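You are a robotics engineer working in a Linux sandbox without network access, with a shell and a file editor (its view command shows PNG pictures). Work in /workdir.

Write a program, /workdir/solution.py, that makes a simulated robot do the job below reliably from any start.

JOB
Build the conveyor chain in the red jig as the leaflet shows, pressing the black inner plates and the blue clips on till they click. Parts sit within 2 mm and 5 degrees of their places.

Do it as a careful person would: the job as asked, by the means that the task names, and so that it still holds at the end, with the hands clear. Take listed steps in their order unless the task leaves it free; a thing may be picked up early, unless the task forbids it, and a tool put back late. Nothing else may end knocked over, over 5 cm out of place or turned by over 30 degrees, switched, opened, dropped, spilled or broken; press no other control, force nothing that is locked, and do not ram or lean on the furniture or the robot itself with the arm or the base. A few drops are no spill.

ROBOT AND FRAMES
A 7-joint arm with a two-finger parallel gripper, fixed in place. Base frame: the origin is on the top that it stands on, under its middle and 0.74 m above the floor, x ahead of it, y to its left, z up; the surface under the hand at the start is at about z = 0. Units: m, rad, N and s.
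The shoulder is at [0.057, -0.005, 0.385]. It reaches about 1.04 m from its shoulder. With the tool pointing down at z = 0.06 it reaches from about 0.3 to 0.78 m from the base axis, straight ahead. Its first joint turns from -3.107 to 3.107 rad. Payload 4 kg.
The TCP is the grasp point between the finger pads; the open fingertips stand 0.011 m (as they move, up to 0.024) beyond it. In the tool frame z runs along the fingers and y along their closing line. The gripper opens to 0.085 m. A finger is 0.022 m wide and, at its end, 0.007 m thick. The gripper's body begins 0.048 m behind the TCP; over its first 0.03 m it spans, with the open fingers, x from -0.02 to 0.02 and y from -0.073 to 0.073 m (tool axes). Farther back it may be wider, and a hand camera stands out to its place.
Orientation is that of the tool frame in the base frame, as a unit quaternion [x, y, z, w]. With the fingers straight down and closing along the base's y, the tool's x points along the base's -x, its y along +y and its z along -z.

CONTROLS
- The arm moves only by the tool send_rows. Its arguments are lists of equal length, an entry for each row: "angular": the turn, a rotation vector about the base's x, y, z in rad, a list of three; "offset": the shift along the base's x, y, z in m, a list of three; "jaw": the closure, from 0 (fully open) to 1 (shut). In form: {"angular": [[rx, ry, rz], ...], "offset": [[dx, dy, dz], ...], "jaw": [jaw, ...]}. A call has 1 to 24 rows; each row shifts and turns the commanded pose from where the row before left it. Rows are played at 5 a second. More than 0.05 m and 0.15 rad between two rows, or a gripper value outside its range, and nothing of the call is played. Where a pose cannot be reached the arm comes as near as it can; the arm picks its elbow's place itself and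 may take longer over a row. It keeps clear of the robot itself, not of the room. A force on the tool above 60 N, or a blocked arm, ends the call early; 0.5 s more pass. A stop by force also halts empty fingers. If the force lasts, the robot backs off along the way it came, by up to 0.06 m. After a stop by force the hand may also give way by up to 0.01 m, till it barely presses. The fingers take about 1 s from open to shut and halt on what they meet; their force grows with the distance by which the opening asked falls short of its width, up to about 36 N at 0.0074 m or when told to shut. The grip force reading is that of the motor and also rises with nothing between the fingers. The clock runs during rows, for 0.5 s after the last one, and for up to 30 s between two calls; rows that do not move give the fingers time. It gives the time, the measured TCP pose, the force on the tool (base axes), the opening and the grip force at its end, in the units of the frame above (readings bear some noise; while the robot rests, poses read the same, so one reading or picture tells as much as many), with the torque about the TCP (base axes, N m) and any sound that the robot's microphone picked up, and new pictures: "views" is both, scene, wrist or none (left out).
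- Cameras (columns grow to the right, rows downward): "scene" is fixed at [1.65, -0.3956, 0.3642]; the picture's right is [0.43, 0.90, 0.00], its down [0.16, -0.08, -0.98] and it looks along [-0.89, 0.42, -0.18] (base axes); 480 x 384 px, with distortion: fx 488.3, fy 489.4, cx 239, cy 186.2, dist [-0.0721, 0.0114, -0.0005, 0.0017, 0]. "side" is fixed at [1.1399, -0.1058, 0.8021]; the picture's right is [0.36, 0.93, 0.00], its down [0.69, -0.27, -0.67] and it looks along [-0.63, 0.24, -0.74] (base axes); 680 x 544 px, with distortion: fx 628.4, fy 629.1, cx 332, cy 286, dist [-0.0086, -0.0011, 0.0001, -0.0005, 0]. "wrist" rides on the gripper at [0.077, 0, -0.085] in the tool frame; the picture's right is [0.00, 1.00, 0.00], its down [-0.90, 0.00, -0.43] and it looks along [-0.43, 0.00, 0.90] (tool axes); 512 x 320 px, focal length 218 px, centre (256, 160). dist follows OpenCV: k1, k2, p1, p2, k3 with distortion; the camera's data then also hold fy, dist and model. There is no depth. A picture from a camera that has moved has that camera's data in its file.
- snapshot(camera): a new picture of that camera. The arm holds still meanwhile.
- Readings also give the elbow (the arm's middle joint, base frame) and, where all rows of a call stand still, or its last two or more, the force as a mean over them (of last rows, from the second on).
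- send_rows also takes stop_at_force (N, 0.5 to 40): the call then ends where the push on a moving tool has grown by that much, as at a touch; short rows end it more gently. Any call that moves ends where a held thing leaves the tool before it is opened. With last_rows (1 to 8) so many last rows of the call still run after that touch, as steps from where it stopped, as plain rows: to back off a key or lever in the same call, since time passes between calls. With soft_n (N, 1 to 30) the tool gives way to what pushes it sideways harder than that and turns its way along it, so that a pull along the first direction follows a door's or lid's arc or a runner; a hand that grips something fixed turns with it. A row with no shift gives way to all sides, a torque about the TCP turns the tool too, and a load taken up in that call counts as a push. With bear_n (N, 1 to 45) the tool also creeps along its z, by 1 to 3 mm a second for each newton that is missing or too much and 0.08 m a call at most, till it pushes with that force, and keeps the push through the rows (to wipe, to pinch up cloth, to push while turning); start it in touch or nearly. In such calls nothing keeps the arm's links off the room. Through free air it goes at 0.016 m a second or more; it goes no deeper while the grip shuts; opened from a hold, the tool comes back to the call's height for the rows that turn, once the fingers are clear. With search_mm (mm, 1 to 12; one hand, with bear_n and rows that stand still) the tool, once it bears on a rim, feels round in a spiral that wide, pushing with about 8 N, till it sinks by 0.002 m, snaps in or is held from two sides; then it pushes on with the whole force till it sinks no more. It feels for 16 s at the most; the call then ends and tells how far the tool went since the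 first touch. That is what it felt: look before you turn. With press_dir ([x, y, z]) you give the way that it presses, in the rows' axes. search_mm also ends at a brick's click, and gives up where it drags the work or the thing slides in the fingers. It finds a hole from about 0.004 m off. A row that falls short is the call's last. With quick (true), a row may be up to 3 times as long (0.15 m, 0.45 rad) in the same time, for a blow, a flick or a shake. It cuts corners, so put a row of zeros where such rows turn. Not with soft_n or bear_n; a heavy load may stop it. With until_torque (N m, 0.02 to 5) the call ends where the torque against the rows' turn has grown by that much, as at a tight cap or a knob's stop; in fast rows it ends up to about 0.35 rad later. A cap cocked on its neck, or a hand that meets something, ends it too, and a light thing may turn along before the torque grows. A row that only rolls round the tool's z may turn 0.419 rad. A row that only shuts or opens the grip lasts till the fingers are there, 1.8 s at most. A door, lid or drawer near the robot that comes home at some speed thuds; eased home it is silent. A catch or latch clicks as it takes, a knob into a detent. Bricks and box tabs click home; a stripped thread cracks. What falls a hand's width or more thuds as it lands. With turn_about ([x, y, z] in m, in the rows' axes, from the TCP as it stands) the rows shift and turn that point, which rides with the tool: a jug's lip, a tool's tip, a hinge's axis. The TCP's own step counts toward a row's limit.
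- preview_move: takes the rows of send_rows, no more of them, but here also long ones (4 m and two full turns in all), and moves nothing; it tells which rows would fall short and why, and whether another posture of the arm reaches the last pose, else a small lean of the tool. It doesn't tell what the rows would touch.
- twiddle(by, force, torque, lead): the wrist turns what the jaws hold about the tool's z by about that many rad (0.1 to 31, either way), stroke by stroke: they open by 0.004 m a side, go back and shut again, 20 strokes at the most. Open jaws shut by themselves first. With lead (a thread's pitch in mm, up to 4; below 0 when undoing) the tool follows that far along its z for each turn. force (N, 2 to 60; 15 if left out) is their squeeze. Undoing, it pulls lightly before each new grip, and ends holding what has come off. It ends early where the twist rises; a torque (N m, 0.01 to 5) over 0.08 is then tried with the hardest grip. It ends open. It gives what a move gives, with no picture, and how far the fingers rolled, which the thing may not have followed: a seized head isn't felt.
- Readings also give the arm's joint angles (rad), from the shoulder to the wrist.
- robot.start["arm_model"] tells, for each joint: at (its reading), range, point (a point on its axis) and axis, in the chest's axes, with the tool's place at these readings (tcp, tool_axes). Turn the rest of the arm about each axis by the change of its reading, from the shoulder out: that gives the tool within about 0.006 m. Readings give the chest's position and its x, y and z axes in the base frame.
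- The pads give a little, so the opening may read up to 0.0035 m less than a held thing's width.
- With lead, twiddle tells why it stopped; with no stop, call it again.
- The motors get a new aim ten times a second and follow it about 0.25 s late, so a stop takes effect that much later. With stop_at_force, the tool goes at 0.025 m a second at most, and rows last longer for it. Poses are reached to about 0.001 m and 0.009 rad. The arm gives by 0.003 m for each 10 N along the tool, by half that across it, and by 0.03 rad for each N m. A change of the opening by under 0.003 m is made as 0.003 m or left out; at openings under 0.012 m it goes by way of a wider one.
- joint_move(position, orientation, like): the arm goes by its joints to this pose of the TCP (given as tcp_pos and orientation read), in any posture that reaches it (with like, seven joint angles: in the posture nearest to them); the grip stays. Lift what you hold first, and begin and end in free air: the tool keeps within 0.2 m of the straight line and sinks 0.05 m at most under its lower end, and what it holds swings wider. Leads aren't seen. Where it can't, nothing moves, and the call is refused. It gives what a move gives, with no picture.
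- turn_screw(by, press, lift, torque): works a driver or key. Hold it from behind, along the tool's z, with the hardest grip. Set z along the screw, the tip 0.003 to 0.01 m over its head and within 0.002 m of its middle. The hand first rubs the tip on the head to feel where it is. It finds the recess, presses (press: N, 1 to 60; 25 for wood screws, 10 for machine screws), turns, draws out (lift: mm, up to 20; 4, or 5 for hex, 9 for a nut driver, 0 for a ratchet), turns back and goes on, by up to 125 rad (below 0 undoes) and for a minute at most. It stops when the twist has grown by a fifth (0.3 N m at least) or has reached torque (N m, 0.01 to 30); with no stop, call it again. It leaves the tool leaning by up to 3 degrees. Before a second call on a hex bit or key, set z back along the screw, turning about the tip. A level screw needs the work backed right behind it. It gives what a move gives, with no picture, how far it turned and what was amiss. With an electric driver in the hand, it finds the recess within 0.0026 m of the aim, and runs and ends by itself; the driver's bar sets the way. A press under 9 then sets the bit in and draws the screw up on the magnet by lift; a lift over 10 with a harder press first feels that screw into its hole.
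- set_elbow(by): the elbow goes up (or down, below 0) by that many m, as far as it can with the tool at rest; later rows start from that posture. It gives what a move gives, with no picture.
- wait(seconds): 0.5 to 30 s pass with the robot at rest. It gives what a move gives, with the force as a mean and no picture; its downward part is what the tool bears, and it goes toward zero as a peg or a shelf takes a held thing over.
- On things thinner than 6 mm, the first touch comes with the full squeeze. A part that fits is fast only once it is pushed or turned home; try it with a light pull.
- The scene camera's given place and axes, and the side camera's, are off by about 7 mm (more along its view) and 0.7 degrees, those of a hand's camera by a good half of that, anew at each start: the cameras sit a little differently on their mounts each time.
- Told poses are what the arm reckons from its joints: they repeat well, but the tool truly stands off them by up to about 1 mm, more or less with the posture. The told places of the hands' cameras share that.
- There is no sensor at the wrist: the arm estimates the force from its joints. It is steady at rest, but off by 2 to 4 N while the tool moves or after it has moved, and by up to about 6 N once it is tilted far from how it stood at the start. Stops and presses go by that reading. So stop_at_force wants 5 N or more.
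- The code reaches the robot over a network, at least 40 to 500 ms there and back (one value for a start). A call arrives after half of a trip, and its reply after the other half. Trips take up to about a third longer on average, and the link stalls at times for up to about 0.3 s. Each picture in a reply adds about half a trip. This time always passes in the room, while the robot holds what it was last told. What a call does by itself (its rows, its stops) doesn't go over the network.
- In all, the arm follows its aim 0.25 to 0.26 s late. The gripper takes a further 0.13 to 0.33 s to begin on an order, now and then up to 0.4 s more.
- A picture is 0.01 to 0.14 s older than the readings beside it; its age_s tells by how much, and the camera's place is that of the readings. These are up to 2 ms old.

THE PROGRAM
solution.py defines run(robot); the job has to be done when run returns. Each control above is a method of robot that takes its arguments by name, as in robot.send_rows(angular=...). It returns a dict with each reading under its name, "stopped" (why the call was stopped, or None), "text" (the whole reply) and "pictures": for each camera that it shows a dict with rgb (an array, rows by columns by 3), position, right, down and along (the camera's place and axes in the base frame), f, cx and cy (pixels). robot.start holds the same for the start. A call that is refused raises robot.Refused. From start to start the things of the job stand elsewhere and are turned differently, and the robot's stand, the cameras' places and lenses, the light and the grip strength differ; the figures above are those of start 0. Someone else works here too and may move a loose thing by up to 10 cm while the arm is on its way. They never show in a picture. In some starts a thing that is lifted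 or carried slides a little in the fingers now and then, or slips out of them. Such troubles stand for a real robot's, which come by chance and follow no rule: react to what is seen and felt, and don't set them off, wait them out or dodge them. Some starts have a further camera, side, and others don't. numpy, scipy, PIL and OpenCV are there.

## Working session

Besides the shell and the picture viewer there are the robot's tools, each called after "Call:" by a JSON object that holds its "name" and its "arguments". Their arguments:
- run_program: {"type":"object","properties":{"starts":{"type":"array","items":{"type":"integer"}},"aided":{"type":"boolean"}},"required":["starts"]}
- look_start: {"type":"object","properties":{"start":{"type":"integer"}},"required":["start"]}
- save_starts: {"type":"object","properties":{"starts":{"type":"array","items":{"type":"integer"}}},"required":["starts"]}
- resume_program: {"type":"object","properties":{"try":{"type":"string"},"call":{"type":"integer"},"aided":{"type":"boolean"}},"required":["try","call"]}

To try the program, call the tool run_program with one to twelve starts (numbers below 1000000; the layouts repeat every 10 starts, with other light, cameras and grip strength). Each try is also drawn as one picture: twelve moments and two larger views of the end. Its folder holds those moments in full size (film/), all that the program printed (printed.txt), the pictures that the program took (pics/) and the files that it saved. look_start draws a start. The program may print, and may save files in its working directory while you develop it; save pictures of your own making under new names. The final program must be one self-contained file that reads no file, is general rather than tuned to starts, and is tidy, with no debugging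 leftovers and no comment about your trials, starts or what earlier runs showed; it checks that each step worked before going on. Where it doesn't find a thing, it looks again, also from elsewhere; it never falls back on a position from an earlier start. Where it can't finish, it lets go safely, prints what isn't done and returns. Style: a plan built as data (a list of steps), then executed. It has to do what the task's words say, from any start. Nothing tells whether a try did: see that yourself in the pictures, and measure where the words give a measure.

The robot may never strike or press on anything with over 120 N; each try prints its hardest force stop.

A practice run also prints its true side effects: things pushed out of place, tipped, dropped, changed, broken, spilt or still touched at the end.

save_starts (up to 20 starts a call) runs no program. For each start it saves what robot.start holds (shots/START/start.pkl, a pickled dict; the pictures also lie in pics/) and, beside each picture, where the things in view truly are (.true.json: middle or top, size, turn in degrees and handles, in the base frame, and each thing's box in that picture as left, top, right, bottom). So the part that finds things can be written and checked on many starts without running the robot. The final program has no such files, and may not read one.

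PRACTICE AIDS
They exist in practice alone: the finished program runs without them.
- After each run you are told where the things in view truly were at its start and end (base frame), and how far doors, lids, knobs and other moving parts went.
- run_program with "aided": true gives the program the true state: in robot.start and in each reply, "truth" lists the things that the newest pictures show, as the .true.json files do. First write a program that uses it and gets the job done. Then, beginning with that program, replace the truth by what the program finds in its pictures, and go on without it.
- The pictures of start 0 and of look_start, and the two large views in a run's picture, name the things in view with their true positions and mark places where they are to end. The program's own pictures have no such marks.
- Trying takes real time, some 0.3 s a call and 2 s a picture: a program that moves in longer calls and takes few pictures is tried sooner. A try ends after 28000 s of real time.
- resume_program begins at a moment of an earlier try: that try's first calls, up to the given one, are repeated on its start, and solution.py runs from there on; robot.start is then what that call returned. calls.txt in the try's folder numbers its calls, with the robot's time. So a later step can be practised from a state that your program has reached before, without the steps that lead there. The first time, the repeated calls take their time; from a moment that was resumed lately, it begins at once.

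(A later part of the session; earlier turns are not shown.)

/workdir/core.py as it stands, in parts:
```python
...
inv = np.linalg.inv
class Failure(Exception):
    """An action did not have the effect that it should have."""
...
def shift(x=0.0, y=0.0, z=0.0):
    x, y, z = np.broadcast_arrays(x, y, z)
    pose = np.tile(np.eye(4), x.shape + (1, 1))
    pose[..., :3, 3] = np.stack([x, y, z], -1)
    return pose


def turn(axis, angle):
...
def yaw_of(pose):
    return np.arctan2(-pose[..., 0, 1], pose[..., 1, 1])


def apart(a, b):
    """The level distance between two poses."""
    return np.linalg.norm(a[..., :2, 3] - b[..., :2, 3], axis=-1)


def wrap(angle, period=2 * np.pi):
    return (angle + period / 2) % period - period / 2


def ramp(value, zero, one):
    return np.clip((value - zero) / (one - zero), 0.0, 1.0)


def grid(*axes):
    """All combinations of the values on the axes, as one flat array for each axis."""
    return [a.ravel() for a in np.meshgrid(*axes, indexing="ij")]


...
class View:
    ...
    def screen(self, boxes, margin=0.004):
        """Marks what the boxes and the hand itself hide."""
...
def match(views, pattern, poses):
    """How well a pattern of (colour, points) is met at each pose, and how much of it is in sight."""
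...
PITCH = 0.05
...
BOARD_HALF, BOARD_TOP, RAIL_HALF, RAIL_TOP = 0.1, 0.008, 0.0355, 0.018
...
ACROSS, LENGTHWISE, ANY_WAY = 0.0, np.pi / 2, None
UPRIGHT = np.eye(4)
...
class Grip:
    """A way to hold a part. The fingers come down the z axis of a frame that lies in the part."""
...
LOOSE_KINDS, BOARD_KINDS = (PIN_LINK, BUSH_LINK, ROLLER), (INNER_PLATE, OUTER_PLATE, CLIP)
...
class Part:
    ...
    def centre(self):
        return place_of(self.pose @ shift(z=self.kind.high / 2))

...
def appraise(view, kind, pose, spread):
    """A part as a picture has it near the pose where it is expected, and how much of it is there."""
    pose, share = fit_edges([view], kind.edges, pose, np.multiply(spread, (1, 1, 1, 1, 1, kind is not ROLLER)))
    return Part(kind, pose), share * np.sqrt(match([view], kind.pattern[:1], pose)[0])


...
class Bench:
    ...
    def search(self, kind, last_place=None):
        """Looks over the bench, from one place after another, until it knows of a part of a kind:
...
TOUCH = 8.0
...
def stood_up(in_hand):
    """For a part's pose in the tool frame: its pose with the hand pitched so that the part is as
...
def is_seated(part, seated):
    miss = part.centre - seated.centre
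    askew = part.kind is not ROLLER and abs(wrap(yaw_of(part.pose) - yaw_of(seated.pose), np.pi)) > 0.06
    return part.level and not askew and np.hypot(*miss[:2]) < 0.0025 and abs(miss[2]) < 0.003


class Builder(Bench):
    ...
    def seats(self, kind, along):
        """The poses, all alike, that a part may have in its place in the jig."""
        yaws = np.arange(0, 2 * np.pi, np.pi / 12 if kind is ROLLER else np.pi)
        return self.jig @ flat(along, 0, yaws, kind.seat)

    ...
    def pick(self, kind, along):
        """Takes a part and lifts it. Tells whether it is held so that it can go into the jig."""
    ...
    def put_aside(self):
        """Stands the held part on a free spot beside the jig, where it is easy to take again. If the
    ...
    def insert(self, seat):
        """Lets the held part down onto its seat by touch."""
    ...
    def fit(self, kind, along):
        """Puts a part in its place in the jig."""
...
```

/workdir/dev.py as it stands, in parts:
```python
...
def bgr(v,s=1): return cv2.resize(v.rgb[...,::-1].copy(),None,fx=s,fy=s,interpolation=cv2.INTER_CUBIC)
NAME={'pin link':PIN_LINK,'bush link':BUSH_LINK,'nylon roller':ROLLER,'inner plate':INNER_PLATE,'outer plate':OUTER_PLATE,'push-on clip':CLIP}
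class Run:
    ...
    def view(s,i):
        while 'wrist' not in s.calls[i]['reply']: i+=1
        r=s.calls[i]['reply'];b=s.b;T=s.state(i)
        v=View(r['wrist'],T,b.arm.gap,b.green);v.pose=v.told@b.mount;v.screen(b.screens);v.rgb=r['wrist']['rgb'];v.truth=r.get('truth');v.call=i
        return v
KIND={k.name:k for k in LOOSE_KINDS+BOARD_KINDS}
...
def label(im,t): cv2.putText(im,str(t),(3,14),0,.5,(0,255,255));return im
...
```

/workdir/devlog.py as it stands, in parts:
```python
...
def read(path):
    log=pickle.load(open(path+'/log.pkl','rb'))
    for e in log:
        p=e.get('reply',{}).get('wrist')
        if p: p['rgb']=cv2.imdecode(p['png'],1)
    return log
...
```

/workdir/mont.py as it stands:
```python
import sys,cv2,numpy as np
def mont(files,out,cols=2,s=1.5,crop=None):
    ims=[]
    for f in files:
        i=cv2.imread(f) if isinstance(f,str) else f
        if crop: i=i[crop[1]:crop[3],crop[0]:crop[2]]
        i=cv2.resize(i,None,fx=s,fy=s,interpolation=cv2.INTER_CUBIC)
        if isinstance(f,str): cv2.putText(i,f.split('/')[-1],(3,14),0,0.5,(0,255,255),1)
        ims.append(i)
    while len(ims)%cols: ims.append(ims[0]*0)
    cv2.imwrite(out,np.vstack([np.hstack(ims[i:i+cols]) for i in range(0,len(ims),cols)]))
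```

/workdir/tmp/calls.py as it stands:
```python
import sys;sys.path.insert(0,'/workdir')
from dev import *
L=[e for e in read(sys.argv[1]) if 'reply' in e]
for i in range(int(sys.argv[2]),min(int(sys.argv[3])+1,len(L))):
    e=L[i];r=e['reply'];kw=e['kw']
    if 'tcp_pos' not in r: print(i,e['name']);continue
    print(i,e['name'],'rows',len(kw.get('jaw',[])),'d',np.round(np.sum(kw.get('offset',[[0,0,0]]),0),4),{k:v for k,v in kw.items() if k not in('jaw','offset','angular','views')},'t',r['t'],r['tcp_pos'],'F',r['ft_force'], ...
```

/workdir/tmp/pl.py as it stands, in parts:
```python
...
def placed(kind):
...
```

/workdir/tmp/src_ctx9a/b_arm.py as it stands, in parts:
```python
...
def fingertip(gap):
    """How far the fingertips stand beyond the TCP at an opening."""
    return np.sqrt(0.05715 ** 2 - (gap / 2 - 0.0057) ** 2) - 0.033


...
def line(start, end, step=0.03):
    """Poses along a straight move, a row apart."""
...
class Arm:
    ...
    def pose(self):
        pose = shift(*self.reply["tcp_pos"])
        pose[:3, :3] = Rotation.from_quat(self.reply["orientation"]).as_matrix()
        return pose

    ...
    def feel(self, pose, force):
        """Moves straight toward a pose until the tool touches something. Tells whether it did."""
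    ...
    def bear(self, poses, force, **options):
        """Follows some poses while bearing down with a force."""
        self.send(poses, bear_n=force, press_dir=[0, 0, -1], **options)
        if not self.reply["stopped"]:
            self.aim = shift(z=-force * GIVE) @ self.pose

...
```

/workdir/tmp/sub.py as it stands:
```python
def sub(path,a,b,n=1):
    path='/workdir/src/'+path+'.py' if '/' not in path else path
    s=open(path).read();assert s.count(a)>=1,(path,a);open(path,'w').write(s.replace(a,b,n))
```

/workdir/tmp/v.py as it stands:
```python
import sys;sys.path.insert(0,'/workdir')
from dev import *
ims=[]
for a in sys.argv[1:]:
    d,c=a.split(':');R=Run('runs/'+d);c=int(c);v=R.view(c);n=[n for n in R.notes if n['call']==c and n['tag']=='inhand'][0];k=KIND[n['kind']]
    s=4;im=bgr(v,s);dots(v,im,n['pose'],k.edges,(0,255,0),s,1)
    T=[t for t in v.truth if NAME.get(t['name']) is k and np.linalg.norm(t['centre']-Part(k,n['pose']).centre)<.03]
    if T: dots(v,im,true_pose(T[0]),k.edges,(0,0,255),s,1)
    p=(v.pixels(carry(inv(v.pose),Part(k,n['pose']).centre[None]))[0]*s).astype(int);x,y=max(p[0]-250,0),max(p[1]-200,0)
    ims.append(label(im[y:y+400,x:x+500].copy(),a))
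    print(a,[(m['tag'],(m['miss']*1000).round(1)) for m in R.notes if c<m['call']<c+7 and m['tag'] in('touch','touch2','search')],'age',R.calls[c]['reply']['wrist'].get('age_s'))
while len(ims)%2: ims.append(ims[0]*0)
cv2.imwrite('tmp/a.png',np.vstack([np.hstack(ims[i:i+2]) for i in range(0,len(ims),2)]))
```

```bash
cd /workdir && export OMP_NUM_THREADS=1
grep -A22 "fit the roller at +125" runs/029_start261/trace.txt | cut -c1-230 | head -30; echo; grep -A9 "fit the outer plate at +50" runs/029_start98/trace.txt | cut -c1-230 | head -12; echo;  grep -A10 "fit the pin link at -50" runs/029_start88/trace.txt | cut -c1-230 | head -14; python3 tmp/calls.py runs/029_start98 417 424 | cut -c1-220
```

```text
166   423 fit the roller at +125 mm
168   428  grasp at [0.242, -0.16, 0.0] cost 0.3 grip 0 pitch -0.3 direct 1 q=[-0.5, 0.8, 0.3, 2.2, -0.4, 0.6, 0.4] ideal=[-0.7, 0.8, -0.0, 2.2, -0.0, 0.5, -0.0]
174   443    inhand kind=roller best=0 score=0.61 first=0.61 d=[-0.3, 0.3, 0.4, 6.3, 10.5, -0.0]
176   448    touch miss=[1.2, 0.0, 21.9, 0.7, 5.0, -1.1]
177   450    touch2 miss=[2.0, -1.7, 20.6, -1.0, 1.1, -0.6]
178   464    search miss=[1.5, -1.6, 16.3, 14.5, -9.6, 0.5] text=stopped in row 2: it sank and bears again, or is held from two sides; the commanded pose is now the measured one
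178   464  ## fit the roller at +125 mm, attempt 1: the roller does not go down onto its seat
181   471    inhand kind=roller best=0 score=0.47 first=0.47 d=[0.1, 0.7, -0.0, -1.8, -0.8, -0.0]
183   477    touch miss=[0.3, 0.0, 15.8, -0.1, -0.3, 0.1]
184   478    touch2 miss=[0.2, -0.4, 15.8, 2.4, -1.3, -0.3]
185   486    search miss=[0.7, 0.2, 16.0, -27.6, 12.0, -11.3] text=stopped in row 2: it sank and bears again, or is held from two sides; the commanded pose is now the measured one
185   486  ## fit the roller at +125 mm, attempt 2: the roller does not go down onto its seat
190   502  put aside
198   521    fallen kind=roller place=[120.0, 110.0, 8.0] score=0.79 at=[117.8, 113.0, -0.0] tilt=0.00 true=0.8mm,0
199   529  grasp at [0.618, -0.071, 0.0] cost 0.1 grip 0 pitch 0.0 direct 1 q=[-0.1, 1.0, 0.0, 1.4, -0.0, 0.8, 0.8] ideal=[-0.1, 1.0, -0.0, 1.4, -0.0, 0.8, 0.8]
205   544    inhand kind=roller best=0 score=0.64 first=0.64 d=[1.6, -0.1, 0.0, 1.5, -4.0, -0.0]
207   549    touch miss=[-0.9, -1.2, 20.7, 4.1, -3.2, 2.8]
208   552    touch2 miss=[-0.3, -0.2, 0.7, -2.3, 2.0, -1.7]
211   557    placed d=[0.6, -0.1, 0.6, 0.0, 0.0, 0.0] score=0.77 ok=True pins=True
211   557 fit the inner plate at -100 mm
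213   562  grasp at [0.737, -0.138, 0.018] cost 1.1 grip 0 pitch 0.1 direct 1 q=[-0.2, 1.1, 0.1, 1.0, -0.2, 1.0, 0.4] ideal=[-0.2, 1.1, 0.0, 1.0, -0.0, 1.0, 0.3]
219   577    inhand kind=inner plate best=0 score=0.91 first=0.91 d=[-0.2, 0.5, 0.3, 0.4, 3.5, 2.4]
221   583    touch miss=[0.0, 0.2, 1.0, 3.7, -2.2, -1.0]
224   587    placed d=[-0.3, -0.2, 0.8, 0.0, 0.0, -2.5] score=0.88 ok=True pins=True
224   587 press the inner plate at -100 mm
227   595    press touch miss=[0.2, -0.3, -0.4, -2.0, 6.0, 5.2]
231   600    press force=[-5.3, 2.5, 30.5] miss=[0.2, 0.0, 1.2] heard=snap
233   603 fit the inner plate at +0 mm
235   609  grasp at [0.742, -0.193, 0.018] cost 0.9 grip 0 pitch 0.1 direct 1 q=[-0.3, 1.2, 0.1, 0.8, -0.1, 1.0, 0.5] ideal=[-0.3, 1.2, -0.0, 0.8, -0.0, 1.0, 0.4]
241   624    inhand kind=inner plate best=0 score=0.90 first=0.90 d=[-0.1, 0.7, 0.2, 1.1, 0.8, -0.9]

403   924 fit the outer plate at +50 mm
407   933  grasp at [-0.006, 0.234, 0.018] cost 11.2 grip 1 pitch -0.5 direct 1 q=[1.5, 0.9, -0.2, 1.9, 0.1, 0.8, -0.3] ideal=[1.5, 0.9, -0.3, 1.9, 0.1, 0.8, -0.3]
417   956    inhand kind=outer plate best=0 score=0.44 first=0.44 d=[-0.0, -1.1, 0.6, -3.7, 5.0, -0.9]
419   960    touch miss=[0.1, -0.3, 13.1, 0.8, 0.8, -1.6]
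420   962    touch2 miss=[0.7, -2.5, 8.2, -2.3, 0.4, -2.9]
421   979    search miss=[1.0, -4.5, 6.0, 3.9, 3.1, -3.6] text=chest axes: [[1.0, 0.0, 0.0], [0.0, 1.0, 0.0], [0.0, 0.0, 1.0]]
424   984    placed d=[0.1, -0.7, -0.0, 0.0, 0.0, 3.1] score=0.13 ok=False pins=True
424   984  ## fit the outer plate at +50 mm, attempt 1: the outer plate is not seen in its place
432  1006    fallen kind=outer plate place=[50.0, 0.0, 42.3] score=0.63 at=[18.7, 58.0, -0.0] tilt=0.00 true=1.1mm,0
433  1018  grasp at [0.368, 0.294, 0.0] cost 12.9 grip 0 pitch -0.5 direct 1 q=[0.6, 1.1, -0.1, 1.2, -0.1, 1.3, -0.3] ideal=[0.6, 1.1, -0.0, 1.2, -0.1, 1.3, -0.2]
439  1031    inhand kind=outer plate best=0 score=0.71 first=0.71 d=[-0.0, 0.6, 0.2, -1.6, 10.7, -1.7]
441  1036    touch miss=[0.1, 0.3, 0.7, -1.1, 2.8, 0.8]

 42    85 fit the pin link at -50 mm
 44    93  grasp at [0.649, 0.214, 0.0] cost 0.2 grip 0 pitch -0.1 direct 1 q=[0.3, 1.2, -0.1, 0.9, 0.0, 1.2, -0.4] ideal=[0.3, 1.2, 0.0, 0.9, -0.0, 1.2, -0.3]
 50   108    inhand kind=pin link best=0 score=0.78 first=0.78 d=[-0.3, 0.5, 0.2, 6.1, 3.2, 1.8]
 52   114    touch miss=[-0.4, 0.9, 16.5, 5.0, 4.7, 3.7]
 53   115    touch2 miss=[-0.6, 1.0, 16.4, 5.0, 4.7, 3.7]
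 54   131    search miss=[1.3, 0.7, 13.7, -13.4, 23.2, 64.0] text=stopped in row 2: it sank and bears again, or is held from two sides; the commanded pose is now the measured one
 54   131  ## fit the pin link at -50 mm, attempt 1: the pin link does not go down onto its seat
 56   136  ## fit the pin link at -50 mm, attempt 2: stopped in row 7: the held thing left the tool; the commanded pose is now the measured one
 65   158    fallen kind=pin link place=[-10.0, -65.6, 0.0] score=0.50 at=[-53.2, -77.0, 13.6] tilt=103.25 true=3.2mm,103
 77   195    fallen kind=pin link place=[-65.0, -92.5, 9.1] score=0.63 at=[-54.2, -78.4, 13.6] tilt=103.48 true=1.3mm,103
 84   220  grasp at [0.296, 0.157, 0.014] cost 21.6 grip 1 pitch 1.5 direct 0 q=[-0.1, 0.8, -0.1, 2.4, -1.4, 0.3, -0.8] ideal=[0.0, 0.7, 0.0, 2.4, -1.5, 0.3, -0.8]
 93   250  put aside
101   269    fallen kind=pin link place=[200.0, -85.0, 26.8] score=0.73 at=[210.9, -98.0, 0.0] tilt=0.00 true=1.0mm,0
115   302  grasp at [0.562, 0.138, 0.0] cost 0.3 grip 0 pitch -0.1 direct 1 q=[0.4, 0.9, 0.4, 1.6, -0.6, 0.8, -0.8] ideal=[0.2, 0.9, -0.0, 1.6, -0.2, 0.7, -1.2]
417 send_rows rows 1 d [0. 0. 0.] {} t 955.8 [0.3994, 0.2981, 0.0813] F [-0.6, 2.5, -3.1] gap 0.0743 34.8 q    
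418 send_rows rows 7 d [ 0.    -0.066 -0.011] {} t 958.3 [0.3995, 0.2317, 0.0711] F [-0.4, 0.7, -1.1] gap 0.0743 35.0 q    
419 send_rows rows 8 d [ 0.     0.    -0.022] {'stop_at_force': 8.0} t 959.9 [0.3996, 0.2321, 0.0664] F [-0.6, 0.6, 0.0] gap 0.0743 34.1 q  stopped in row 4: the force on the tool changed by as much as was asked; the com
420 send_rows rows 6 d [ 0.     0.    -0.017] {'stop_at_force': 12.0} t 961.7 [0.399, 0.2343, 0.0615] F [-0.1, 2.9, 0.2] gap 0.0735 31.9 q  stopped in row 5: the force on the tool changed by as much as was asked; the com
421 send_rows rows 2 d [0. 0. 0.] {'bear_n': 8.0, 'press_dir': [0, 0, -1], 'search_mm': 3} t 979.1 [0.3987, 0.2363, 0.0593] F [-0.5, 3.8, 2.6] gap 0.0729 29.4 q    chest axes: [[1.0, 0.0, 0.0], [0.0, 1.0, 0.0], [0.0, 0.0
422 send_rows rows 3 d [0. 0. 0.] {} t 981.4 [0.3987, 0.2363, 0.0594] F [-0.9, 2.9, -0.6] gap 0.0817 0.1 q    
423 send_rows rows 6 d [0.   0.   0.04] {} t 983.4 [0.398, 0.236, 0.0981] F [-0.1, 2.7, -1.7] gap 0.0817 0.1 q    
424 send_rows rows 1 d [0. 0. 0.] {} t 984.3 [0.3977, 0.236, 0.0979] F [-0.2, 3.0, -2.2] gap 0.0817 0.2 q    
```

```bash
cd /workdir && export OMP_NUM_THREADS=1 && cat > tmp/w.py <<'E'
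"usage: w.py RUN:call ... : wrist pictures"
import sys;sys.path.insert(0,'/workdir')
from dev import *
ims=[];RR={}
for a in sys.argv[1:]:
    d,c=a.split(':');R=RR[d]=RR.get(d) or Run('runs/'+d);v=R.view(int(c));ims.append(label(bgr(v,1.4),'%s:%d'%(d[4:],v.call)))
ims+=[ims[0]*0]*(len(ims)%2);cv2.imwrite('tmp/a.png',np.vstack([np.hstack(ims[i:i+2]) for i in range(0,len(ims),2)]))
E
python3 tmp/w.py 029_start88:45 029_start88:50 029_start88:57 029_start88:63; python3 tmp/calls.py runs/029_start88 46 57 | cut -c1-200; python3 - <<'E'
import sys;sys.path.insert(0,'/workdir')
from dev import *
R=Run('runs/029_start88')
for c in (0,45,50,59,63):
    while not R.calls[c]['reply'].get('truth') or 'wrist' not in R.calls[c]['reply']: c+=1
    print(c,[(t['name'][:7],t['centre']) for t in R.calls[c]['reply']['truth'] if 'roller' in t['name'] or 'link' in t['name']])
E
```

```text
46 send_rows rows 15 d [-0.004  0.    -0.045] {'stop_at_force': 8.0} t 98.6 [0.6501, 0.2137, 0.0262] F [-0.3, 0.3, -0.2] gap 0.0773 0.1 q    
47 send_rows rows 3 d [0. 0. 0.] {} t 100.7 [0.6502, 0.2138, 0.0266] F [-0.1, 0.5, -0.3] gap 0.0588 36.5 q    
48 send_rows rows 8 d [0.    0.    0.068] {} t 103.0 [0.6504, 0.2138, 0.0947] F [-0.2, 0.2, 0.1] gap 0.0588 37.3 q    
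49 send_rows rows 18 d [-0.31  -0.043 -0.001] {} t 107.2 [0.3409, 0.1705, 0.0931] F [0.0, 0.7, -0.5] gap 0.0588 37.3 q    
50 send_rows rows 1 d [0. 0. 0.] {} t 108.1 [0.3409, 0.1705, 0.0931] F [0.0, 0.8, -0.4] gap 0.0588 36.9 q    
51 send_rows rows 7 d [-0.041  0.065 -0.01 ] {} t 110.6 [0.3, 0.2357, 0.083] F [0.6, 1.3, 0.3] gap 0.0588 37.0 q    
52 send_rows rows 17 d [ 0.    0.   -0.05] {'stop_at_force': 8.0} t 113.8 [0.3003, 0.2353, 0.0542] F [-0.5, 1.0, -0.3] gap 0.0581 34.6 q  stopped in row 13: the force on the tool changed by as much as
53 send_rows rows 7 d [ 0.     0.    -0.021] {'stop_at_force': 12.0} t 115.1 [0.3005, 0.2352, 0.0541] F [0.0, 1.0, 0.0] gap 0.0581 35.8 q  stopped in row 3: the force on the tool changed by as much as
54 send_rows rows 2 d [0. 0. 0.] {'bear_n': 8.0, 'press_dir': [0, 0, -1], 'search_mm': 3} t 131.4 [0.298, 0.235, 0.0514] F [0.7, 0.6, -0.7] gap 0.0577 33.5 q  stopped in row 2: it sank and bears again
55 send_rows rows 6 d [0.    0.    0.042] {} t 133.2 [0.2976, 0.2348, 0.0933] F [-0.2, 1.3, -0.3] gap 0.0577 32.9 q    
56 send_rows rows 7 d [ 0.043 -0.064  0.001] {} t 135.5 [0.3404, 0.1708, 0.0946] F [-0.1, 1.2, -0.5] gap 0.0496 0.0 q  stopped in row 7: the held thing left the tool; the commanded pose is now the mea
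57 send_rows rows 24 d [ 0.009 -0.012  0.029] {} t 141.4 [0.3484, 0.1581, 0.1239] F [-0.4, 0.4, 1.0] gap 0.0851 0.0 q    
0 [('pin lin', [0.763, 0.265, 0.02]), ('pin lin', [0.649, 0.213, 0.02]), ('bush li', [0.4, 0.159, 0.012]), ('bush li', [0.657, 0.357, 0.012]), ('bush li', [0.447, 0.353, 0.012]), ('nylon r', [0.204, 0.438, 0.008]), ('nylon r', [0.234, 0.331, 0.008]), ('nylon r', [0.287, 0.092, 0.008]), ('nylon r', [0.13, 0.064, 0.008]), ('nylon r', [0.565, 0.315, 0.008]), ('nylon r', [0.471, 0.023, 0.008])]
50 [('pin lin', [0.763, 0.265, 0.02]), ('pin lin', [0.341, 0.169, 0.086]), ('bush li', [0.4, 0.159, 0.012]), ('bush li', [0.657, 0.357, 0.012]), ('bush li', [0.447, 0.353, 0.012]), ('nylon r', [0.204, 0.438, 0.008]), ('nylon r', [0.234, 0.331, 0.008]), ('nylon r', [0.287, 0.092, 0.008]), ('nylon r', [0.13, 0.064, 0.008]), ('nylon r', [0.565, 0.315, 0.008]), ('nylon r', [0.471, 0.023, 0.008])]
50 [('pin lin', [0.763, 0.265, 0.02]), ('pin lin', [0.341, 0.169, 0.086]), ('bush li', [0.4, 0.159, 0.012]), ('bush li', [0.657, 0.357, 0.012]), ('bush li', [0.447, 0.353, 0.012]), ('nylon r', [0.204, 0.438, 0.008]), ('nylon r', [0.234, 0.331, 0.008]), ('nylon r', [0.287, 0.092, 0.008]), ('nylon r', [0.13, 0.064, 0.008]), ('nylon r', [0.565, 0.315, 0.008]), ('nylon r', [0.471, 0.023, 0.008])]
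59 [('pin lin', [0.763, 0.265, 0.02]), ('pin lin', [0.283, 0.141, 0.009]), ('bush li', [0.4, 0.159, 0.012]), ('bush li', [0.657, 0.357, 0.012]), ('bush li', [0.447, 0.353, 0.012]), ('nylon r', [0.204, 0.438, 0.008]), ('nylon r', [0.234, 0.331, 0.008]), ('nylon r', [0.287, 0.092, 0.008]), ('nylon r', [0.13, 0.064, 0.008]), ('nylon r', [0.565, 0.315, 0.008]), ('nylon r', [0.471, 0.023, 0.008])]
63 [('pin lin', [0.763, 0.265, 0.02]), ('pin lin', [0.283, 0.141, 0.009]), ('bush li', [0.4, 0.159, 0.012]), ('bush li', [0.657, 0.357, 0.012]), ('bush li', [0.447, 0.353, 0.012]), ('nylon r', [0.204, 0.438, 0.008]), ('nylon r', [0.234, 0.331, 0.008]), ('nylon r', [0.287, 0.092, 0.008]), ('nylon r', [0.13, 0.064, 0.008]), ('nylon r', [0.565, 0.315, 0.008]), ('nylon r', [0.471, 0.023, 0.008])]
```

View /workdir/tmp/a.png

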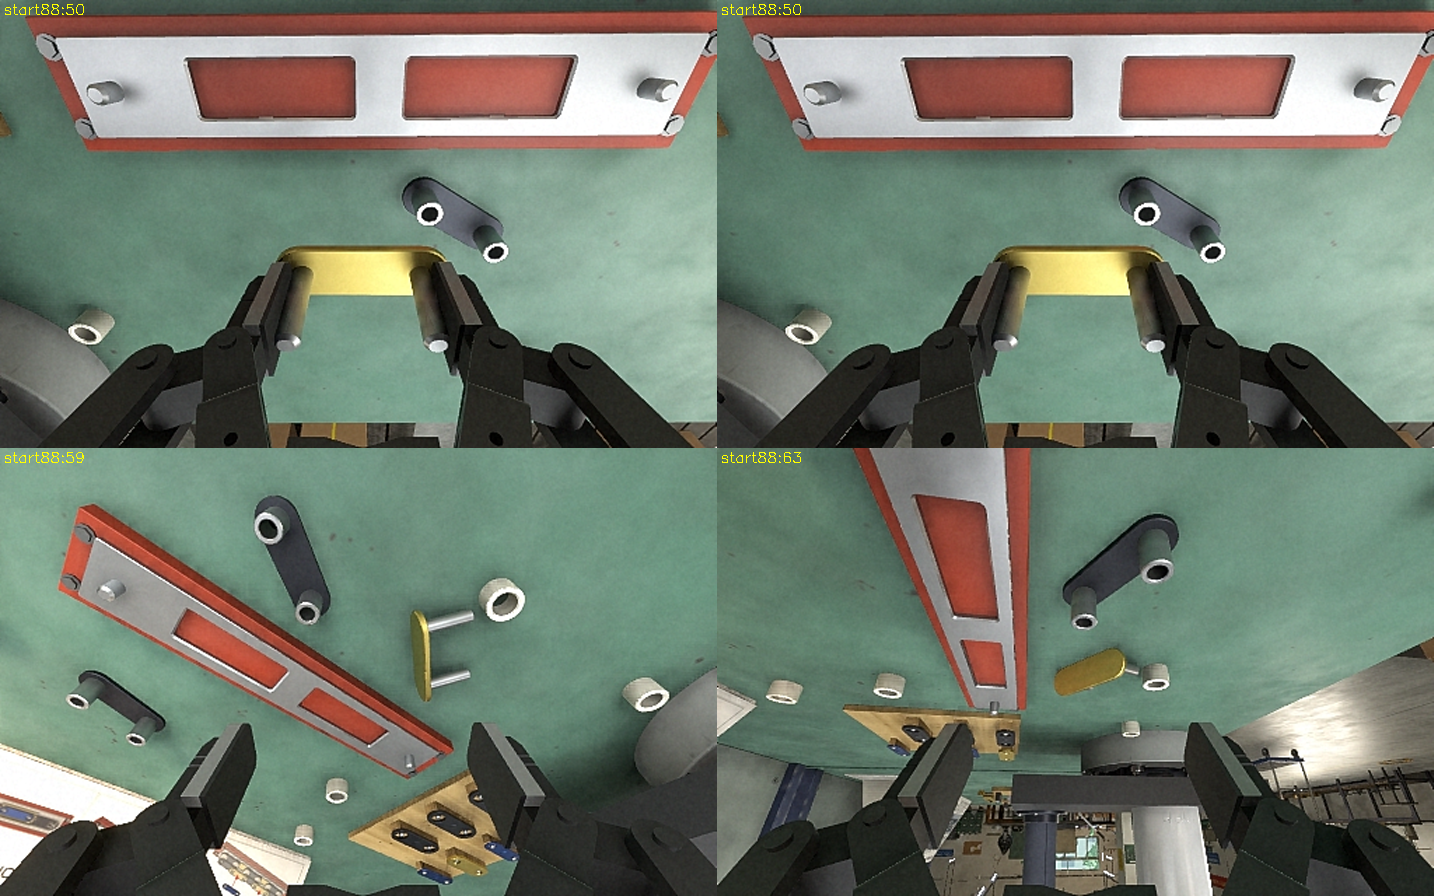

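```bash
cd /workdir && python3 - <<'E'
import glob,re
for f in sorted(glob.glob('runs/0[12]*/trace.txt')):
    L=open(f).read().split('\n');step=''
    for i,l in enumerate(L):
        if re.match(r' *\d+ +\d+ (fit|press|get)',l): step=l
        m=re.search(r'grasp at (\[.*?\]) cost (\S+) grip 1 pitch (\S+) direct (\d)',l)
        if m and 'plate' in step and 'fit' in step:
            out=[]
            for k in L[i+1:i+7]:
                if re.match(r' *\d+ +\d+ (fit|press|get)',k) or 'grasp at' in k: break
                k=re.sub(r'^ *\d+ +\d+ +','',k)
                if k.startswith('inhand'): out.append(re.search(r'score=\S+',k).group(0)+' '+re.search(r'd=\[[^,]*,[^,]*,[^,]*',k).group(0))
                elif k.startswith(('touch','search')): out.append(k.split()[0]+re.search(r'\[[^,]*,[^,]*,[^,]*',k).group(0))
                elif k.startswith('placed'): out.append(re.search(r'ok=\S+',k).group(0))
                elif k.startswith('##'): out.append(k[-40:])
            print(f[5:-10],step.split()[4][:3],m.group(1),'p',m.group(3),' '.join(out))
E
```

```text
010_start4 out [0.264, 0.121, 0.018] p -0.3 fingers did not close on the outer plate
010_start4 out [0.263, 0.121, 0.018] p -0.3 fingers did not close on the outer plateTraceback (most recent call last):
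  File "<stdin>", line 12, in <module>
AttributeError: 'NoneType' object has no attribute 'group'
```

```bash
cd /workdir && python3 - <<'E'
import glob,re
for f in sorted(glob.glob('runs/0[12]*/trace.txt')):
    if f<'runs/012': continue
    L=open(f).read().split('\n');step=''
    for i,l in enumerate(L):
        if re.match(r' *\d+ +\d+ (fit|press|get)',l): step=l
        m=re.search(r'grasp at (\[.*?\]) cost (\S+) grip 1 pitch (\S+) direct (\d)',l)
        if m and 'plate' in step and 'fit' in step:
            out=[]
            for k in L[i+1:i+7]:
                if re.match(r' *\d+ +\d+ (fit|press|get)',k) or 'grasp at' in k: break
                k=re.sub(r'^ *\d+ +\d+ +','',k)
                try:
                    if k.startswith('inhand'): out.append(re.search(r'score=\S+',k).group(0)+' '+re.search(r'd=\[[^,]*,[^,]*,[^,]*',k).group(0))
                    elif k.startswith(('touch','search')): out.append(k.split()[0]+re.search(r'\[[^,]*,[^,]*,[^,]*',k).group(0))
                    elif k.startswith('placed'): out.append(re.search(r'ok=\S+',k).group(0))
                    elif k.startswith('##'): out.append(k[-40:])
                except AttributeError: pass
            print(f[5:-10],step.split()[4][:3],m.group(1),'p',m.group(3),' '.join(out))
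E
export OMP_NUM_THREADS=1; python3 tmp/v.py 029_start98:417
```

```text
012_start12 out [0.088, 0.247, 0.018] p -0.4 touch[-0.1, -0.3, 5.5 touch2[-0.1, -0.4, 5.4 ok=True
012_start13 out [0.025, 0.25, 0.018] p -0.4 touch[-0.5, 0.4, 5.9 touch2[-0.6, 0.2, 5.9 ok=True
012_start18 inn [0.102, 0.23, 0.018] p -0.5 attempt 1: the arm fell short of its aim attempt 2: the arm fell short of its aim
015_start31 out [0.566, -0.124, 0.0] p -0.1 late at -50 mm, attempt 2: DROP injected
015_start31 out [0.533, -0.133, 0.0] p 0.5 fingers did not close on the outer plate
015_start31 out [0.535, -0.135, 0.0] p 0.7 fingers did not close on the outer plate
015_start31 out [0.507, -0.142, 0.0] p -0.1 score=0.87 d=[-0.2, -0.8, -2.7 touch[-0.2, 0.1, 0.6 ok=True
015_start36 inn [0.343, 0.234, 0.006] p 0.2 ner plate has slipped out of the fingers
015_start38 inn [0.102, 0.229, 0.018] p 0.4 score=0.91 d=[0.3, -0.3, 0.3 ate at +100 mm, attempt 1: DROP injected
015_start38 out [-0.003, 0.235, 0.02] p -0.5 score=0.58 d=[-0.4, 0.9, -0.3 late at +50 mm, attempt 1: DROP injected
015_start38 out [0.402, 0.289, 0.0] p 0.7 fingers did not close on the outer plate
015_start38 out [0.373, 0.277, 0.002] p 0.2 
015_start39 inn [0.365, 0.298, 0.0] p -0.1 fingers did not close on the inner plate clip at +50 mm; press the clip at +50 mm
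019_start43 out [0.025, 0.25, 0.019] p -0.4 e commanded pose is now the measured one
019_start48 inn [0.101, 0.229, 0.018] p -0.5 score=0.75 d=[0.3, 1.0, 0.3 touch[-0.5, -0.7, 2.8 touch2[-0.4, -0.3, 1.8 search[0.8, -0.8, -4.9 ok=True
019_start48 out [-0.004, 0.232, 0.018] p -0.5 score=0.78 d=[0.3, 1.0, 0.3 touch[0.1, -0.1, 5.6 touch2[0.0, -0.0, 5.6 ok=True
019_start58 inn [0.101, 0.229, 0.018] p 0.4 score=0.91 d=[-0.1, -0.2, 0.3 touch[0.2, 0.2, 1.5 ok=True
019_start58 out [-0.004, 0.232, 0.018] p -0.5 score=0.53 d=[-0.3, 1.9, 0.1 touch[-0.6, -0.4, 5.2 touch2[-0.6, -0.4, 5.1 ok=True
025_start213 out [0.025, 0.249, 0.018] p -0.4 score=0.80 d=[0.2, -0.2, 0.3 touch[0.3, -0.2, 5.5 touch2[-0.0, -0.2, 5.4 ok=True
025_start236 inn [0.328, 0.235, 0.0] p 0.3 ngers met something over the inner plate
025_start236 inn [0.328, 0.235, 0.006] p 0.7 e commanded pose is now the measured one
025_start262 out [0.088, 0.247, 0.018] p -0.4 score=0.83 d=[0.1, 0.7, 0.1 touch[0.3, -0.4, 5.2 touch2[0.5, -0.4, 5.2 ok=True
029_start236 inn [0.461, 0.249, 0.0] p 0.0 score=0.91 d=[0.3, 0.1, -3.3 touch[-0.1, -0.2, 1.4 ok=True
029_start82 out [0.089, 0.247, 0.018] p -0.4 score=0.72 d=[0.2, -1.6, -0.3 touch[0.4, -0.5, 6.1 touch2[0.5, -0.9, 6.1 search[-0.6, -3.8, 6.3 ok=True
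029_start83 out [0.026, 0.249, 0.018] p -0.4 score=0.56 d=[0.8, -0.5, -0.0 touch[0.5, 0.3, 5.6 touch2[0.3, -0.0, 5.6 ok=True
029_start88 inn [0.102, 0.23, 0.018] p -0.5 score=0.69 d=[-0.6, 1.0, 0.1 touch[-0.5, -0.2, 2.8 touch2[-0.8, -0.3, 1.1 ok=True
029_start88 out [-0.004, 0.233, 0.018] p -0.5 score=0.67 d=[-0.2, 1.5, -0.3 touch[0.3, 0.7, 5.3 touch2[0.6, 0.6, 5.3 ok=True
029_start98 inn [0.101, 0.228, 0.018] p -0.5 score=0.76 d=[0.5, 1.5, -0.1 touch[0.0, 0.3, 2.0 touch2[-0.1, 0.4, 1.6 search[0.9, -0.0, -1.7 ok=True
029_start98 out [-0.006, 0.234, 0.018] p -0.5 score=0.44 d=[-0.0, -1.1, 0.6 touch[0.1, -0.3, 13.1 touch2[0.7, -2.5, 8.2 search[1.0, -4.5, 6.0 ok=False the outer plate is not seen in its place
029_start98:417 [('touch', array([ 0.1, -0.3, 13.1,  0.8,  0.8, -1.6])), ('touch2', array([ 0.7, -2.5,  8.2, -2.3,  0.4, -2.9])), ('search', array([ 1. , -4.5,  6. ,  3.9,  3.1, -3.6]))] age 0.077
```

View /workdir/tmp/a.png

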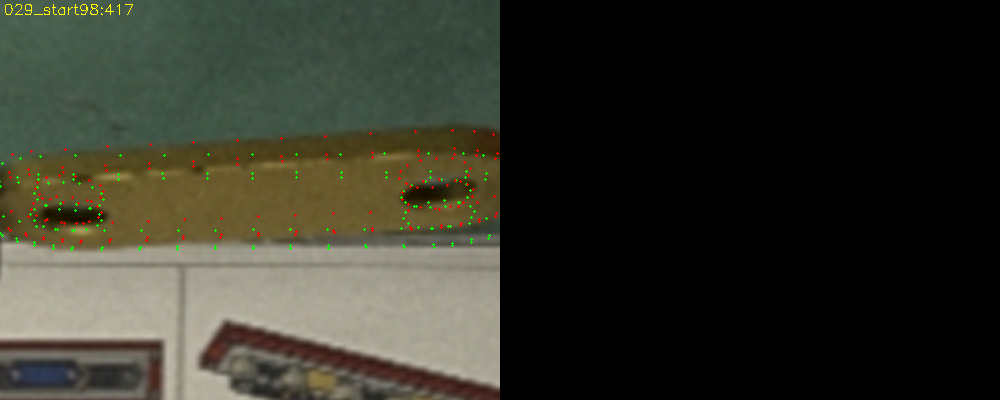

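```bash
cd /workdir && export OMP_NUM_THREADS=1 && cat tmp/evhand.py; cat tmp/sub.py
```

```text
import sys,pickle;sys.path.insert(0,'/workdir')
from dev import *
import core
from collections import defaultdict
def data():
    H=pickle.load(open('tmp/hand1.pkl','rb'))+pickle.load(open('tmp/hand2.pkl','rb'))
    for d,v,k,p,t in H:
        v.colours={n:np.float32(c) for n,c in v.colours.items()};v.colours['white']=v.colours['grey'];v.image0=v.image=np.float32(v.image);v.clear=np.float32(v.clear)
    return H
def report(name,H,f):
    S=defaultdict(list)
    for d,v,k,prior,t in H:
        p,s=f(v,KIND[k],prior);a=v.tool[:3,0]*(1,1,0);a/=np.linalg.norm(a);e=(p.centre-t)*1e3;S[k].append((e@a,e@v.tool[:3,1],s))
    print('%-14s'%name,' | '.join('%s %+.1f±%.2f m%.1f y%.2f s%.2f/%.2f'%(k[:3],x[:,0].mean(),x[:,0].std(),abs(x[:,0]).max(),np.sqrt((x[:,1]**2).mean()),x[:,2].min(),x[:,2].mean()) for k,x in ((k,np.array(x)) for k,x in S.items())),flush=True)
SP=(0.0015, 0.0015, 0.0006, 0.015, 0.015, 0.02)
def fitter(windows=(3,2,1.5,1,1),sp=SP):
    def f(v,k,prior):
        pose,share=fit_edges([v],k.edges,prior,np.multiply(sp,(1,1,1,1,1,k is not ROLLER)),windows)
        return Part(k,pose),share*np.sqrt(match([v],k.pattern[:1],pose)[0])
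    return f
if __name__=='__main__':
    H=data();print(len(H))
    report('prior',H,lambda v,k,p:(Part(k,p),0));report('now',H,fitter());report('w2',H,fitter((2,1.5,1,1)));report('w1.5',H,fitter((1.5,1.5,1,1)))
    for name,tr in(('log',lambda i:np.log(i+.1)),('clip',lambda i:np.minimum(i,1.3)),('green3',lambda i:np.dstack([i,3*(i@np.float32([-.8,1,-.2]))])),('log+green',lambda i:np.dstack([.6*np.log(i+.15),3*(i@np.float32([-.8,1,-.2]))]))):
        for h in H: h[1].image=np.float32(tr(h[1].image0))
        report(name,H,fitter());report(name+' w2',H,fitter((2,1.5,1,1)))
def sub(path,a,b,n=1):
    path='/workdir/src/'+path+'.py' if '/' not in path else path
    s=open(path).read();assert s.count(a)>=1,(path,a);open(path,'w').write(s.replace(a,b,n))
```

```bash
cd /workdir && export OMP_NUM_THREADS=1 && cat > tmp/evtw.py <<'E'
"in-hand fit with twist hypotheses against truth (yaw in whole degrees)"
import sys;sys.path.insert(0,'/workdir')
from dev import *
def sight(view,kind,prior,twists,pen=0.85):
    spread=(0.0015, 0.0015, 0.0006, 0.015, 0.015, 0.02);hp=inv(view.tool)@prior
    drop, along, swing, twist = grid((0,.003,.006), (0, -0.005, 0.005), (0, -0.12, 0.12),twists)
    poses = shift(z=-drop) @ view.tool @ shift(along) @ turn("y", swing) @ hp @ turn('z',twist)
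    parts, scores = zip(*[appraise(view, kind, pose, spread) for pose in poses])
    chance = np.where(drop, 0.8, 1) * np.where(along, 0.75, 1) * np.where(swing, 0.85, 1)*np.where(twist,pen,1)
    chance[1:] *= np.exp(-(apart(np.array([part.pose for part in parts]), poses)[1:] / 0.004) ** 2)
    s=np.array(scores)*chance;b0=np.argmax(s*(twist==0));b1=np.argmax(s)
    return [(parts[b],scores[b],twist[b]) for b in (b0,b1)]
n=0
for d in sys.argv[1:]:
    R=Run(d)
    for m in R.notes:
        if m['tag']!='inhand' or m['kind']=='roller': continue
        v=R.view(m['call']);v.screen([],margin=.002);k=KIND[m['kind']]
        T=[t for t in v.truth if NAME.get(t['name']) is k and np.linalg.norm(t['centre']-Part(k,m['pose']).centre)<.03]
        res=sight(v,k,m['prior'],(0,-.07,.07));n+=1
        e=lambda p:'(%.1fmm %.1fdeg)'%(np.hypot(*(p.centre-T[0]['centre'])[:2])*1e3,np.degrees(wrap(yaw_of(p.pose)-np.radians(T[0]['yaw']),np.pi))) if T else ''
        bad=T and abs(wrap(yaw_of(res[0][0].pose)-np.radians(T[0]['yaw']),np.pi))>.025
        if res[1][2] or bad: print(d[5:],m['call'],k.name,'gap %.0f'%(v.gap*1e3),' -> '.join('%.2f %s'%(s,e(p)) for p,s,t in res),res[1][2],flush=True)
print(n)
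E
(python3 tmp/evtw.py runs/029_start{98,88,82,83,40,261} runs/019_start{48,58} > tmp/o1.txt &  python3 tmp/evtw.py runs/029_start{211,236,84,85,87,89} runs/025_start{213,262} > tmp/o2.txt; wait; cat tmp/o1.txt tmp/o2.txt)
```

```text
029_start98 298 inner plate gap 75 0.76 (1.6mm -1.9deg) -> 0.76 (1.6mm -1.9deg) 0.0
029_start98 417 outer plate gap 74 0.44 (1.4mm -6.0deg) -> 0.60 (0.7mm -0.7deg) 0.07
019_start48 64 pin link gap 59 0.70 (1.1mm 1.7deg) -> 0.70 (1.1mm 1.7deg) 0.0
019_start48 270 inner plate gap 75 0.75 (0.6mm -2.9deg) -> 0.75 (0.6mm -2.9deg) 0.0
98
029_start87 35 pin link gap 59 0.50 (0.6mm 2.1deg) -> 0.50 (0.6mm 2.1deg) 0.0
95
```

```bash
cd /workdir && export OMP_NUM_THREADS=1 && sed -i 's/res=sight(v,k,m\[.prior.\],(0,-.07,.07))/res=sight(v,k,m["prior"],(0,-.06,.06),.92)/' tmp/evtw.py && (python3 tmp/evtw.py runs/029_start{98,88,82,83,40,261} runs/019_start{48,58} > tmp/o1.txt &  python3 tmp/evtw.py runs/029_start{211,236,84,85,87,89} runs/025_start{213,262} > tmp/o2.txt; wait; cat tmp/o1.txt tmp/o2.txt)
```

```text
029_start98 298 inner plate gap 75 0.76 (1.6mm -1.9deg) -> 0.76 (1.6mm -1.9deg) 0.0
029_start98 417 outer plate gap 74 0.44 (1.4mm -6.0deg) -> 0.44 (1.4mm -6.0deg) 0.0
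029_start83 300 outer plate gap 75 0.56 (1.5mm -0.2deg) -> 0.64 (1.3mm -2.5deg) -0.06
029_start40 277 outer plate gap 25 0.59 (0.8mm 0.4deg) -> 0.67 (0.9mm 1.0deg) 0.06
019_start48 64 pin link gap 59 0.70 (1.1mm 1.7deg) -> 0.70 (1.1mm 1.7deg) 0.0
019_start48 270 inner plate gap 75 0.75 (0.6mm -2.9deg) -> 0.75 (0.6mm -2.9deg) 0.0
019_start58 79 pin link gap 59 0.45 (1.1mm -0.0deg) -> 0.57 (1.0mm 2.2deg) 0.06
98
029_start85 268 outer plate gap 25 0.56 (1.0mm -0.2deg) -> 0.63 (1.0mm 0.3deg) 0.06
029_start87 35 pin link gap 59 0.50 (0.6mm 2.1deg) -> 0.68 (1.0mm -0.4deg) -0.06
025_start213 304 outer plate gap 75 0.70 (0.7mm 1.3deg) -> 0.76 (0.7mm -0.7deg) -0.06
95
```

```bash
cd /workdir && export OMP_NUM_THREADS=1 && cat > tmp/p3.py <<'E'
import sys;sys.path.insert(0,'/workdir/tmp')
from sub import sub
sub('d_things','''    if PITCH / 2 + radius > RAIL_HALF:      # its ends overhang the rail
        grips.append(Grip(UPRIGHT, LENGTHWISE, PITCH + 2 * radius, -0.0045, high, 8.0))
''','''    if PITCH / 2 + radius > RAIL_HALF:      # its ends overhang the rail
        grips.append(Grip(UPRIGHT, LENGTHWISE, PITCH + 2 * radius, -0.0045, high, 8.0))
    grips.append(Grip(upturned(high), ACROSS, 2 * radius, -high, high, span=0.009))
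''')
sub('d_things','''Grip(shift(z=0.004) @ turn("x", np.pi), LENGTHWISE''','''Grip(upturned(0.004), LENGTHWISE''')
sub('d_things','''def plate_face(''','''def upturned(high):
    """The frame of a plate that has been turned over where it lies."""
    return shift(z=high) @ turn("x", np.pi)


def plate_face(''')
sub('f_builder','''def stood_up(in_hand):''','''def stood_up(kind, in_hand):''')
sub('f_builder','''    pitch = np.clip(np.arctan2(up[..., 0], -up[..., 2]), -0.7, 0.9) * (np.abs(up[..., 1]) < 0.7)
''','''    least = -0.7 if kind in LOOSE_KINDS else -0.9       # any more, and the camera meets the table
    pitch = np.clip(np.arctan2(up[..., 0], -up[..., 2]), least, 0.9) * (np.abs(up[..., 1]) < 0.7)
''')
sub('f_builder','''            detour = 8.0 if part.kind in LOOSE_KINDS else 25.0
            cost += np.where(direct, seating, detour + 10 * ramp(stood_up(inv(tools) @ part.pose)[1], 0.2, 0.8))
''','''            tilt = stood_up(part.kind, inv(tools) @ part.pose)[1]
            detour = 8 + 10 * ramp(tilt, 0.2, 0.8) if part.kind in LOOSE_KINDS else 25 + 30 * ramp(tilt, 0.2, 2.0)
            cost += np.where(direct, seating, detour)
''')
sub('f_builder','stood_up(held.pose)','stood_up(held.kind, held.pose)')
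sub('f_builder','''        if arm.feel(shift(z=-0.004) @ tools[best], TOUCH):
            for _ in range(2):
                arm.bear(np.concatenate([[arm.aim] * 4, line(arm.aim, shift(*ways[best] / 2) @ arm.aim, 0.0025)]), TOUCH)
''','''        force = TOUCH if part.kind in LOOSE_KINDS else 3.0      # with more, the loose board comes along
        if arm.feel(shift(z=-0.004) @ tools[best], TOUCH):
            for _ in range(2):
                half_way = line(arm.aim, shift(*ways[best] * 0.6) @ arm.aim, 0.003)
                arm.bear(np.concatenate([[arm.aim] * 4, half_way]), force)
''')
sub('f_builder','''            leans = kind in BOARD_KINDS and not part.level and part.centre[2] < RAIL_TOP
''','''            leans = kind in BOARD_KINDS and abs(part.pose[2, 2]) < LEVEL and part.centre[2] < RAIL_TOP
''')
sub('d_things','''        return self.pose[2, 2] > 0.997''','''        return self.pose[2, 2] > LEVEL''')
sub('d_things','''(0.985 if floors else 0.997)''','''(0.985 if floors else LEVEL)''')
sub('d_things','''BEVEL = 0.001
''','''LEVEL = 0.997       # the cosine of the largest tilt that counts as none
BEVEL = 0.001
''')
sub('f_builder','''        in_hand = inv(arm.pose) @ part.pose
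        arm.set_fingers''','''        in_hand = inv(arm.pose) @ part.pose
        if lies_flat:                                           # the fingers grow longer as they close
            back = shift(z=min(fingertip(arm.gap) + 0.001 - fingertip(self.grip.width), 0.0))
            arm.aim, in_hand = arm.aim @ back, inv(back) @ in_hand
        arm.set_fingers''')
sub('f_builder','''        drop, along, swing = grid(np.arange(0, 0.013, 0.003), (0, -0.005, 0.005), (0, -0.12, 0.12))
        poses = shift(z=-drop) @ view.tool @ shift(along) @ turn("y", swing) @ held.pose
''','''        drop, along, swing, twist = grid(np.arange(0, 0.013, 0.003), (0, -0.005, 0.005), (0, -0.12, 0.12),
                                         (0, -0.075, 0.075) if self.grip.closing == LENGTHWISE else 0)
        poses = shift(z=-drop) @ view.tool @ shift(along) @ turn("y", swing) @ held.pose @ turn("z", twist)
''')
sub('f_builder','''np.where(swing, 0.85, 1)
''','''np.where(swing, 0.85, 1) * np.where(twist, 0.85, 1)
''')
sub('f_builder','''        """Puts a part in its place in the jig."""
        seated = Part(kind, self.seats(kind, along)[0])
''','''        """Puts a part in its place in the jig, unless that is done."""
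        seated = Part(kind, self.seats(kind, along)[0])
        if any(part.kind is kind and is_seated(part, seated) for part in self.placed):
            return
''')
sub('f_builder','''    def press(self, kind, along):
        """Presses on the middle of a plate with the shut fingers, ever harder, until it snaps home."""
''','''    def turn_over(self, part, along):
        """Lays a plate aside, takes it again with the hand leaning far, and tips it onto its other face."""
        for side in (UPRIGHT, upturned(part.kind.high)):
            self.fallen = Part(part.kind, part.pose @ side)
            self.parts.append(self.fallen)
            self.pick(part.kind, along)
            part = self.put_aside()

    def press(self, kind, along):
        """Snaps a plate home. One that won't snap may have fallen and been put on the wrong way up."""
        self.fit(kind, along)
        if not self.snap(kind, along):
            self.turn_over(self.placed.pop(), along)
            raise Failure(f"the {kind.name} did not snap, and has been turned over")

    def snap(self, kind, along):
        """Presses on the middle of a plate with the shut fingers, ever harder. Tells whether it has snapped."""
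''')
sub('f_builder','''        if not arm.snaps:
            raise Failure(f"the {kind.name} did not snap")
''','''        return arm.snaps > 0
''')
sub('f_builder','ATTEMPTS = 8','ATTEMPTS = 12')
E
python3 tmp/p3.py; grep -n "def rows" -A6 src/b_arm.py | head -3
```

```text
149:    def rows(self, poses):
150-        before = np.concatenate([self.aim[None], poses[:-1]])
151-        turns = Rotation.from_matrix(poses[:, :3, :3] @ np.swapaxes(before[:, :3, :3], 1, 2))
```

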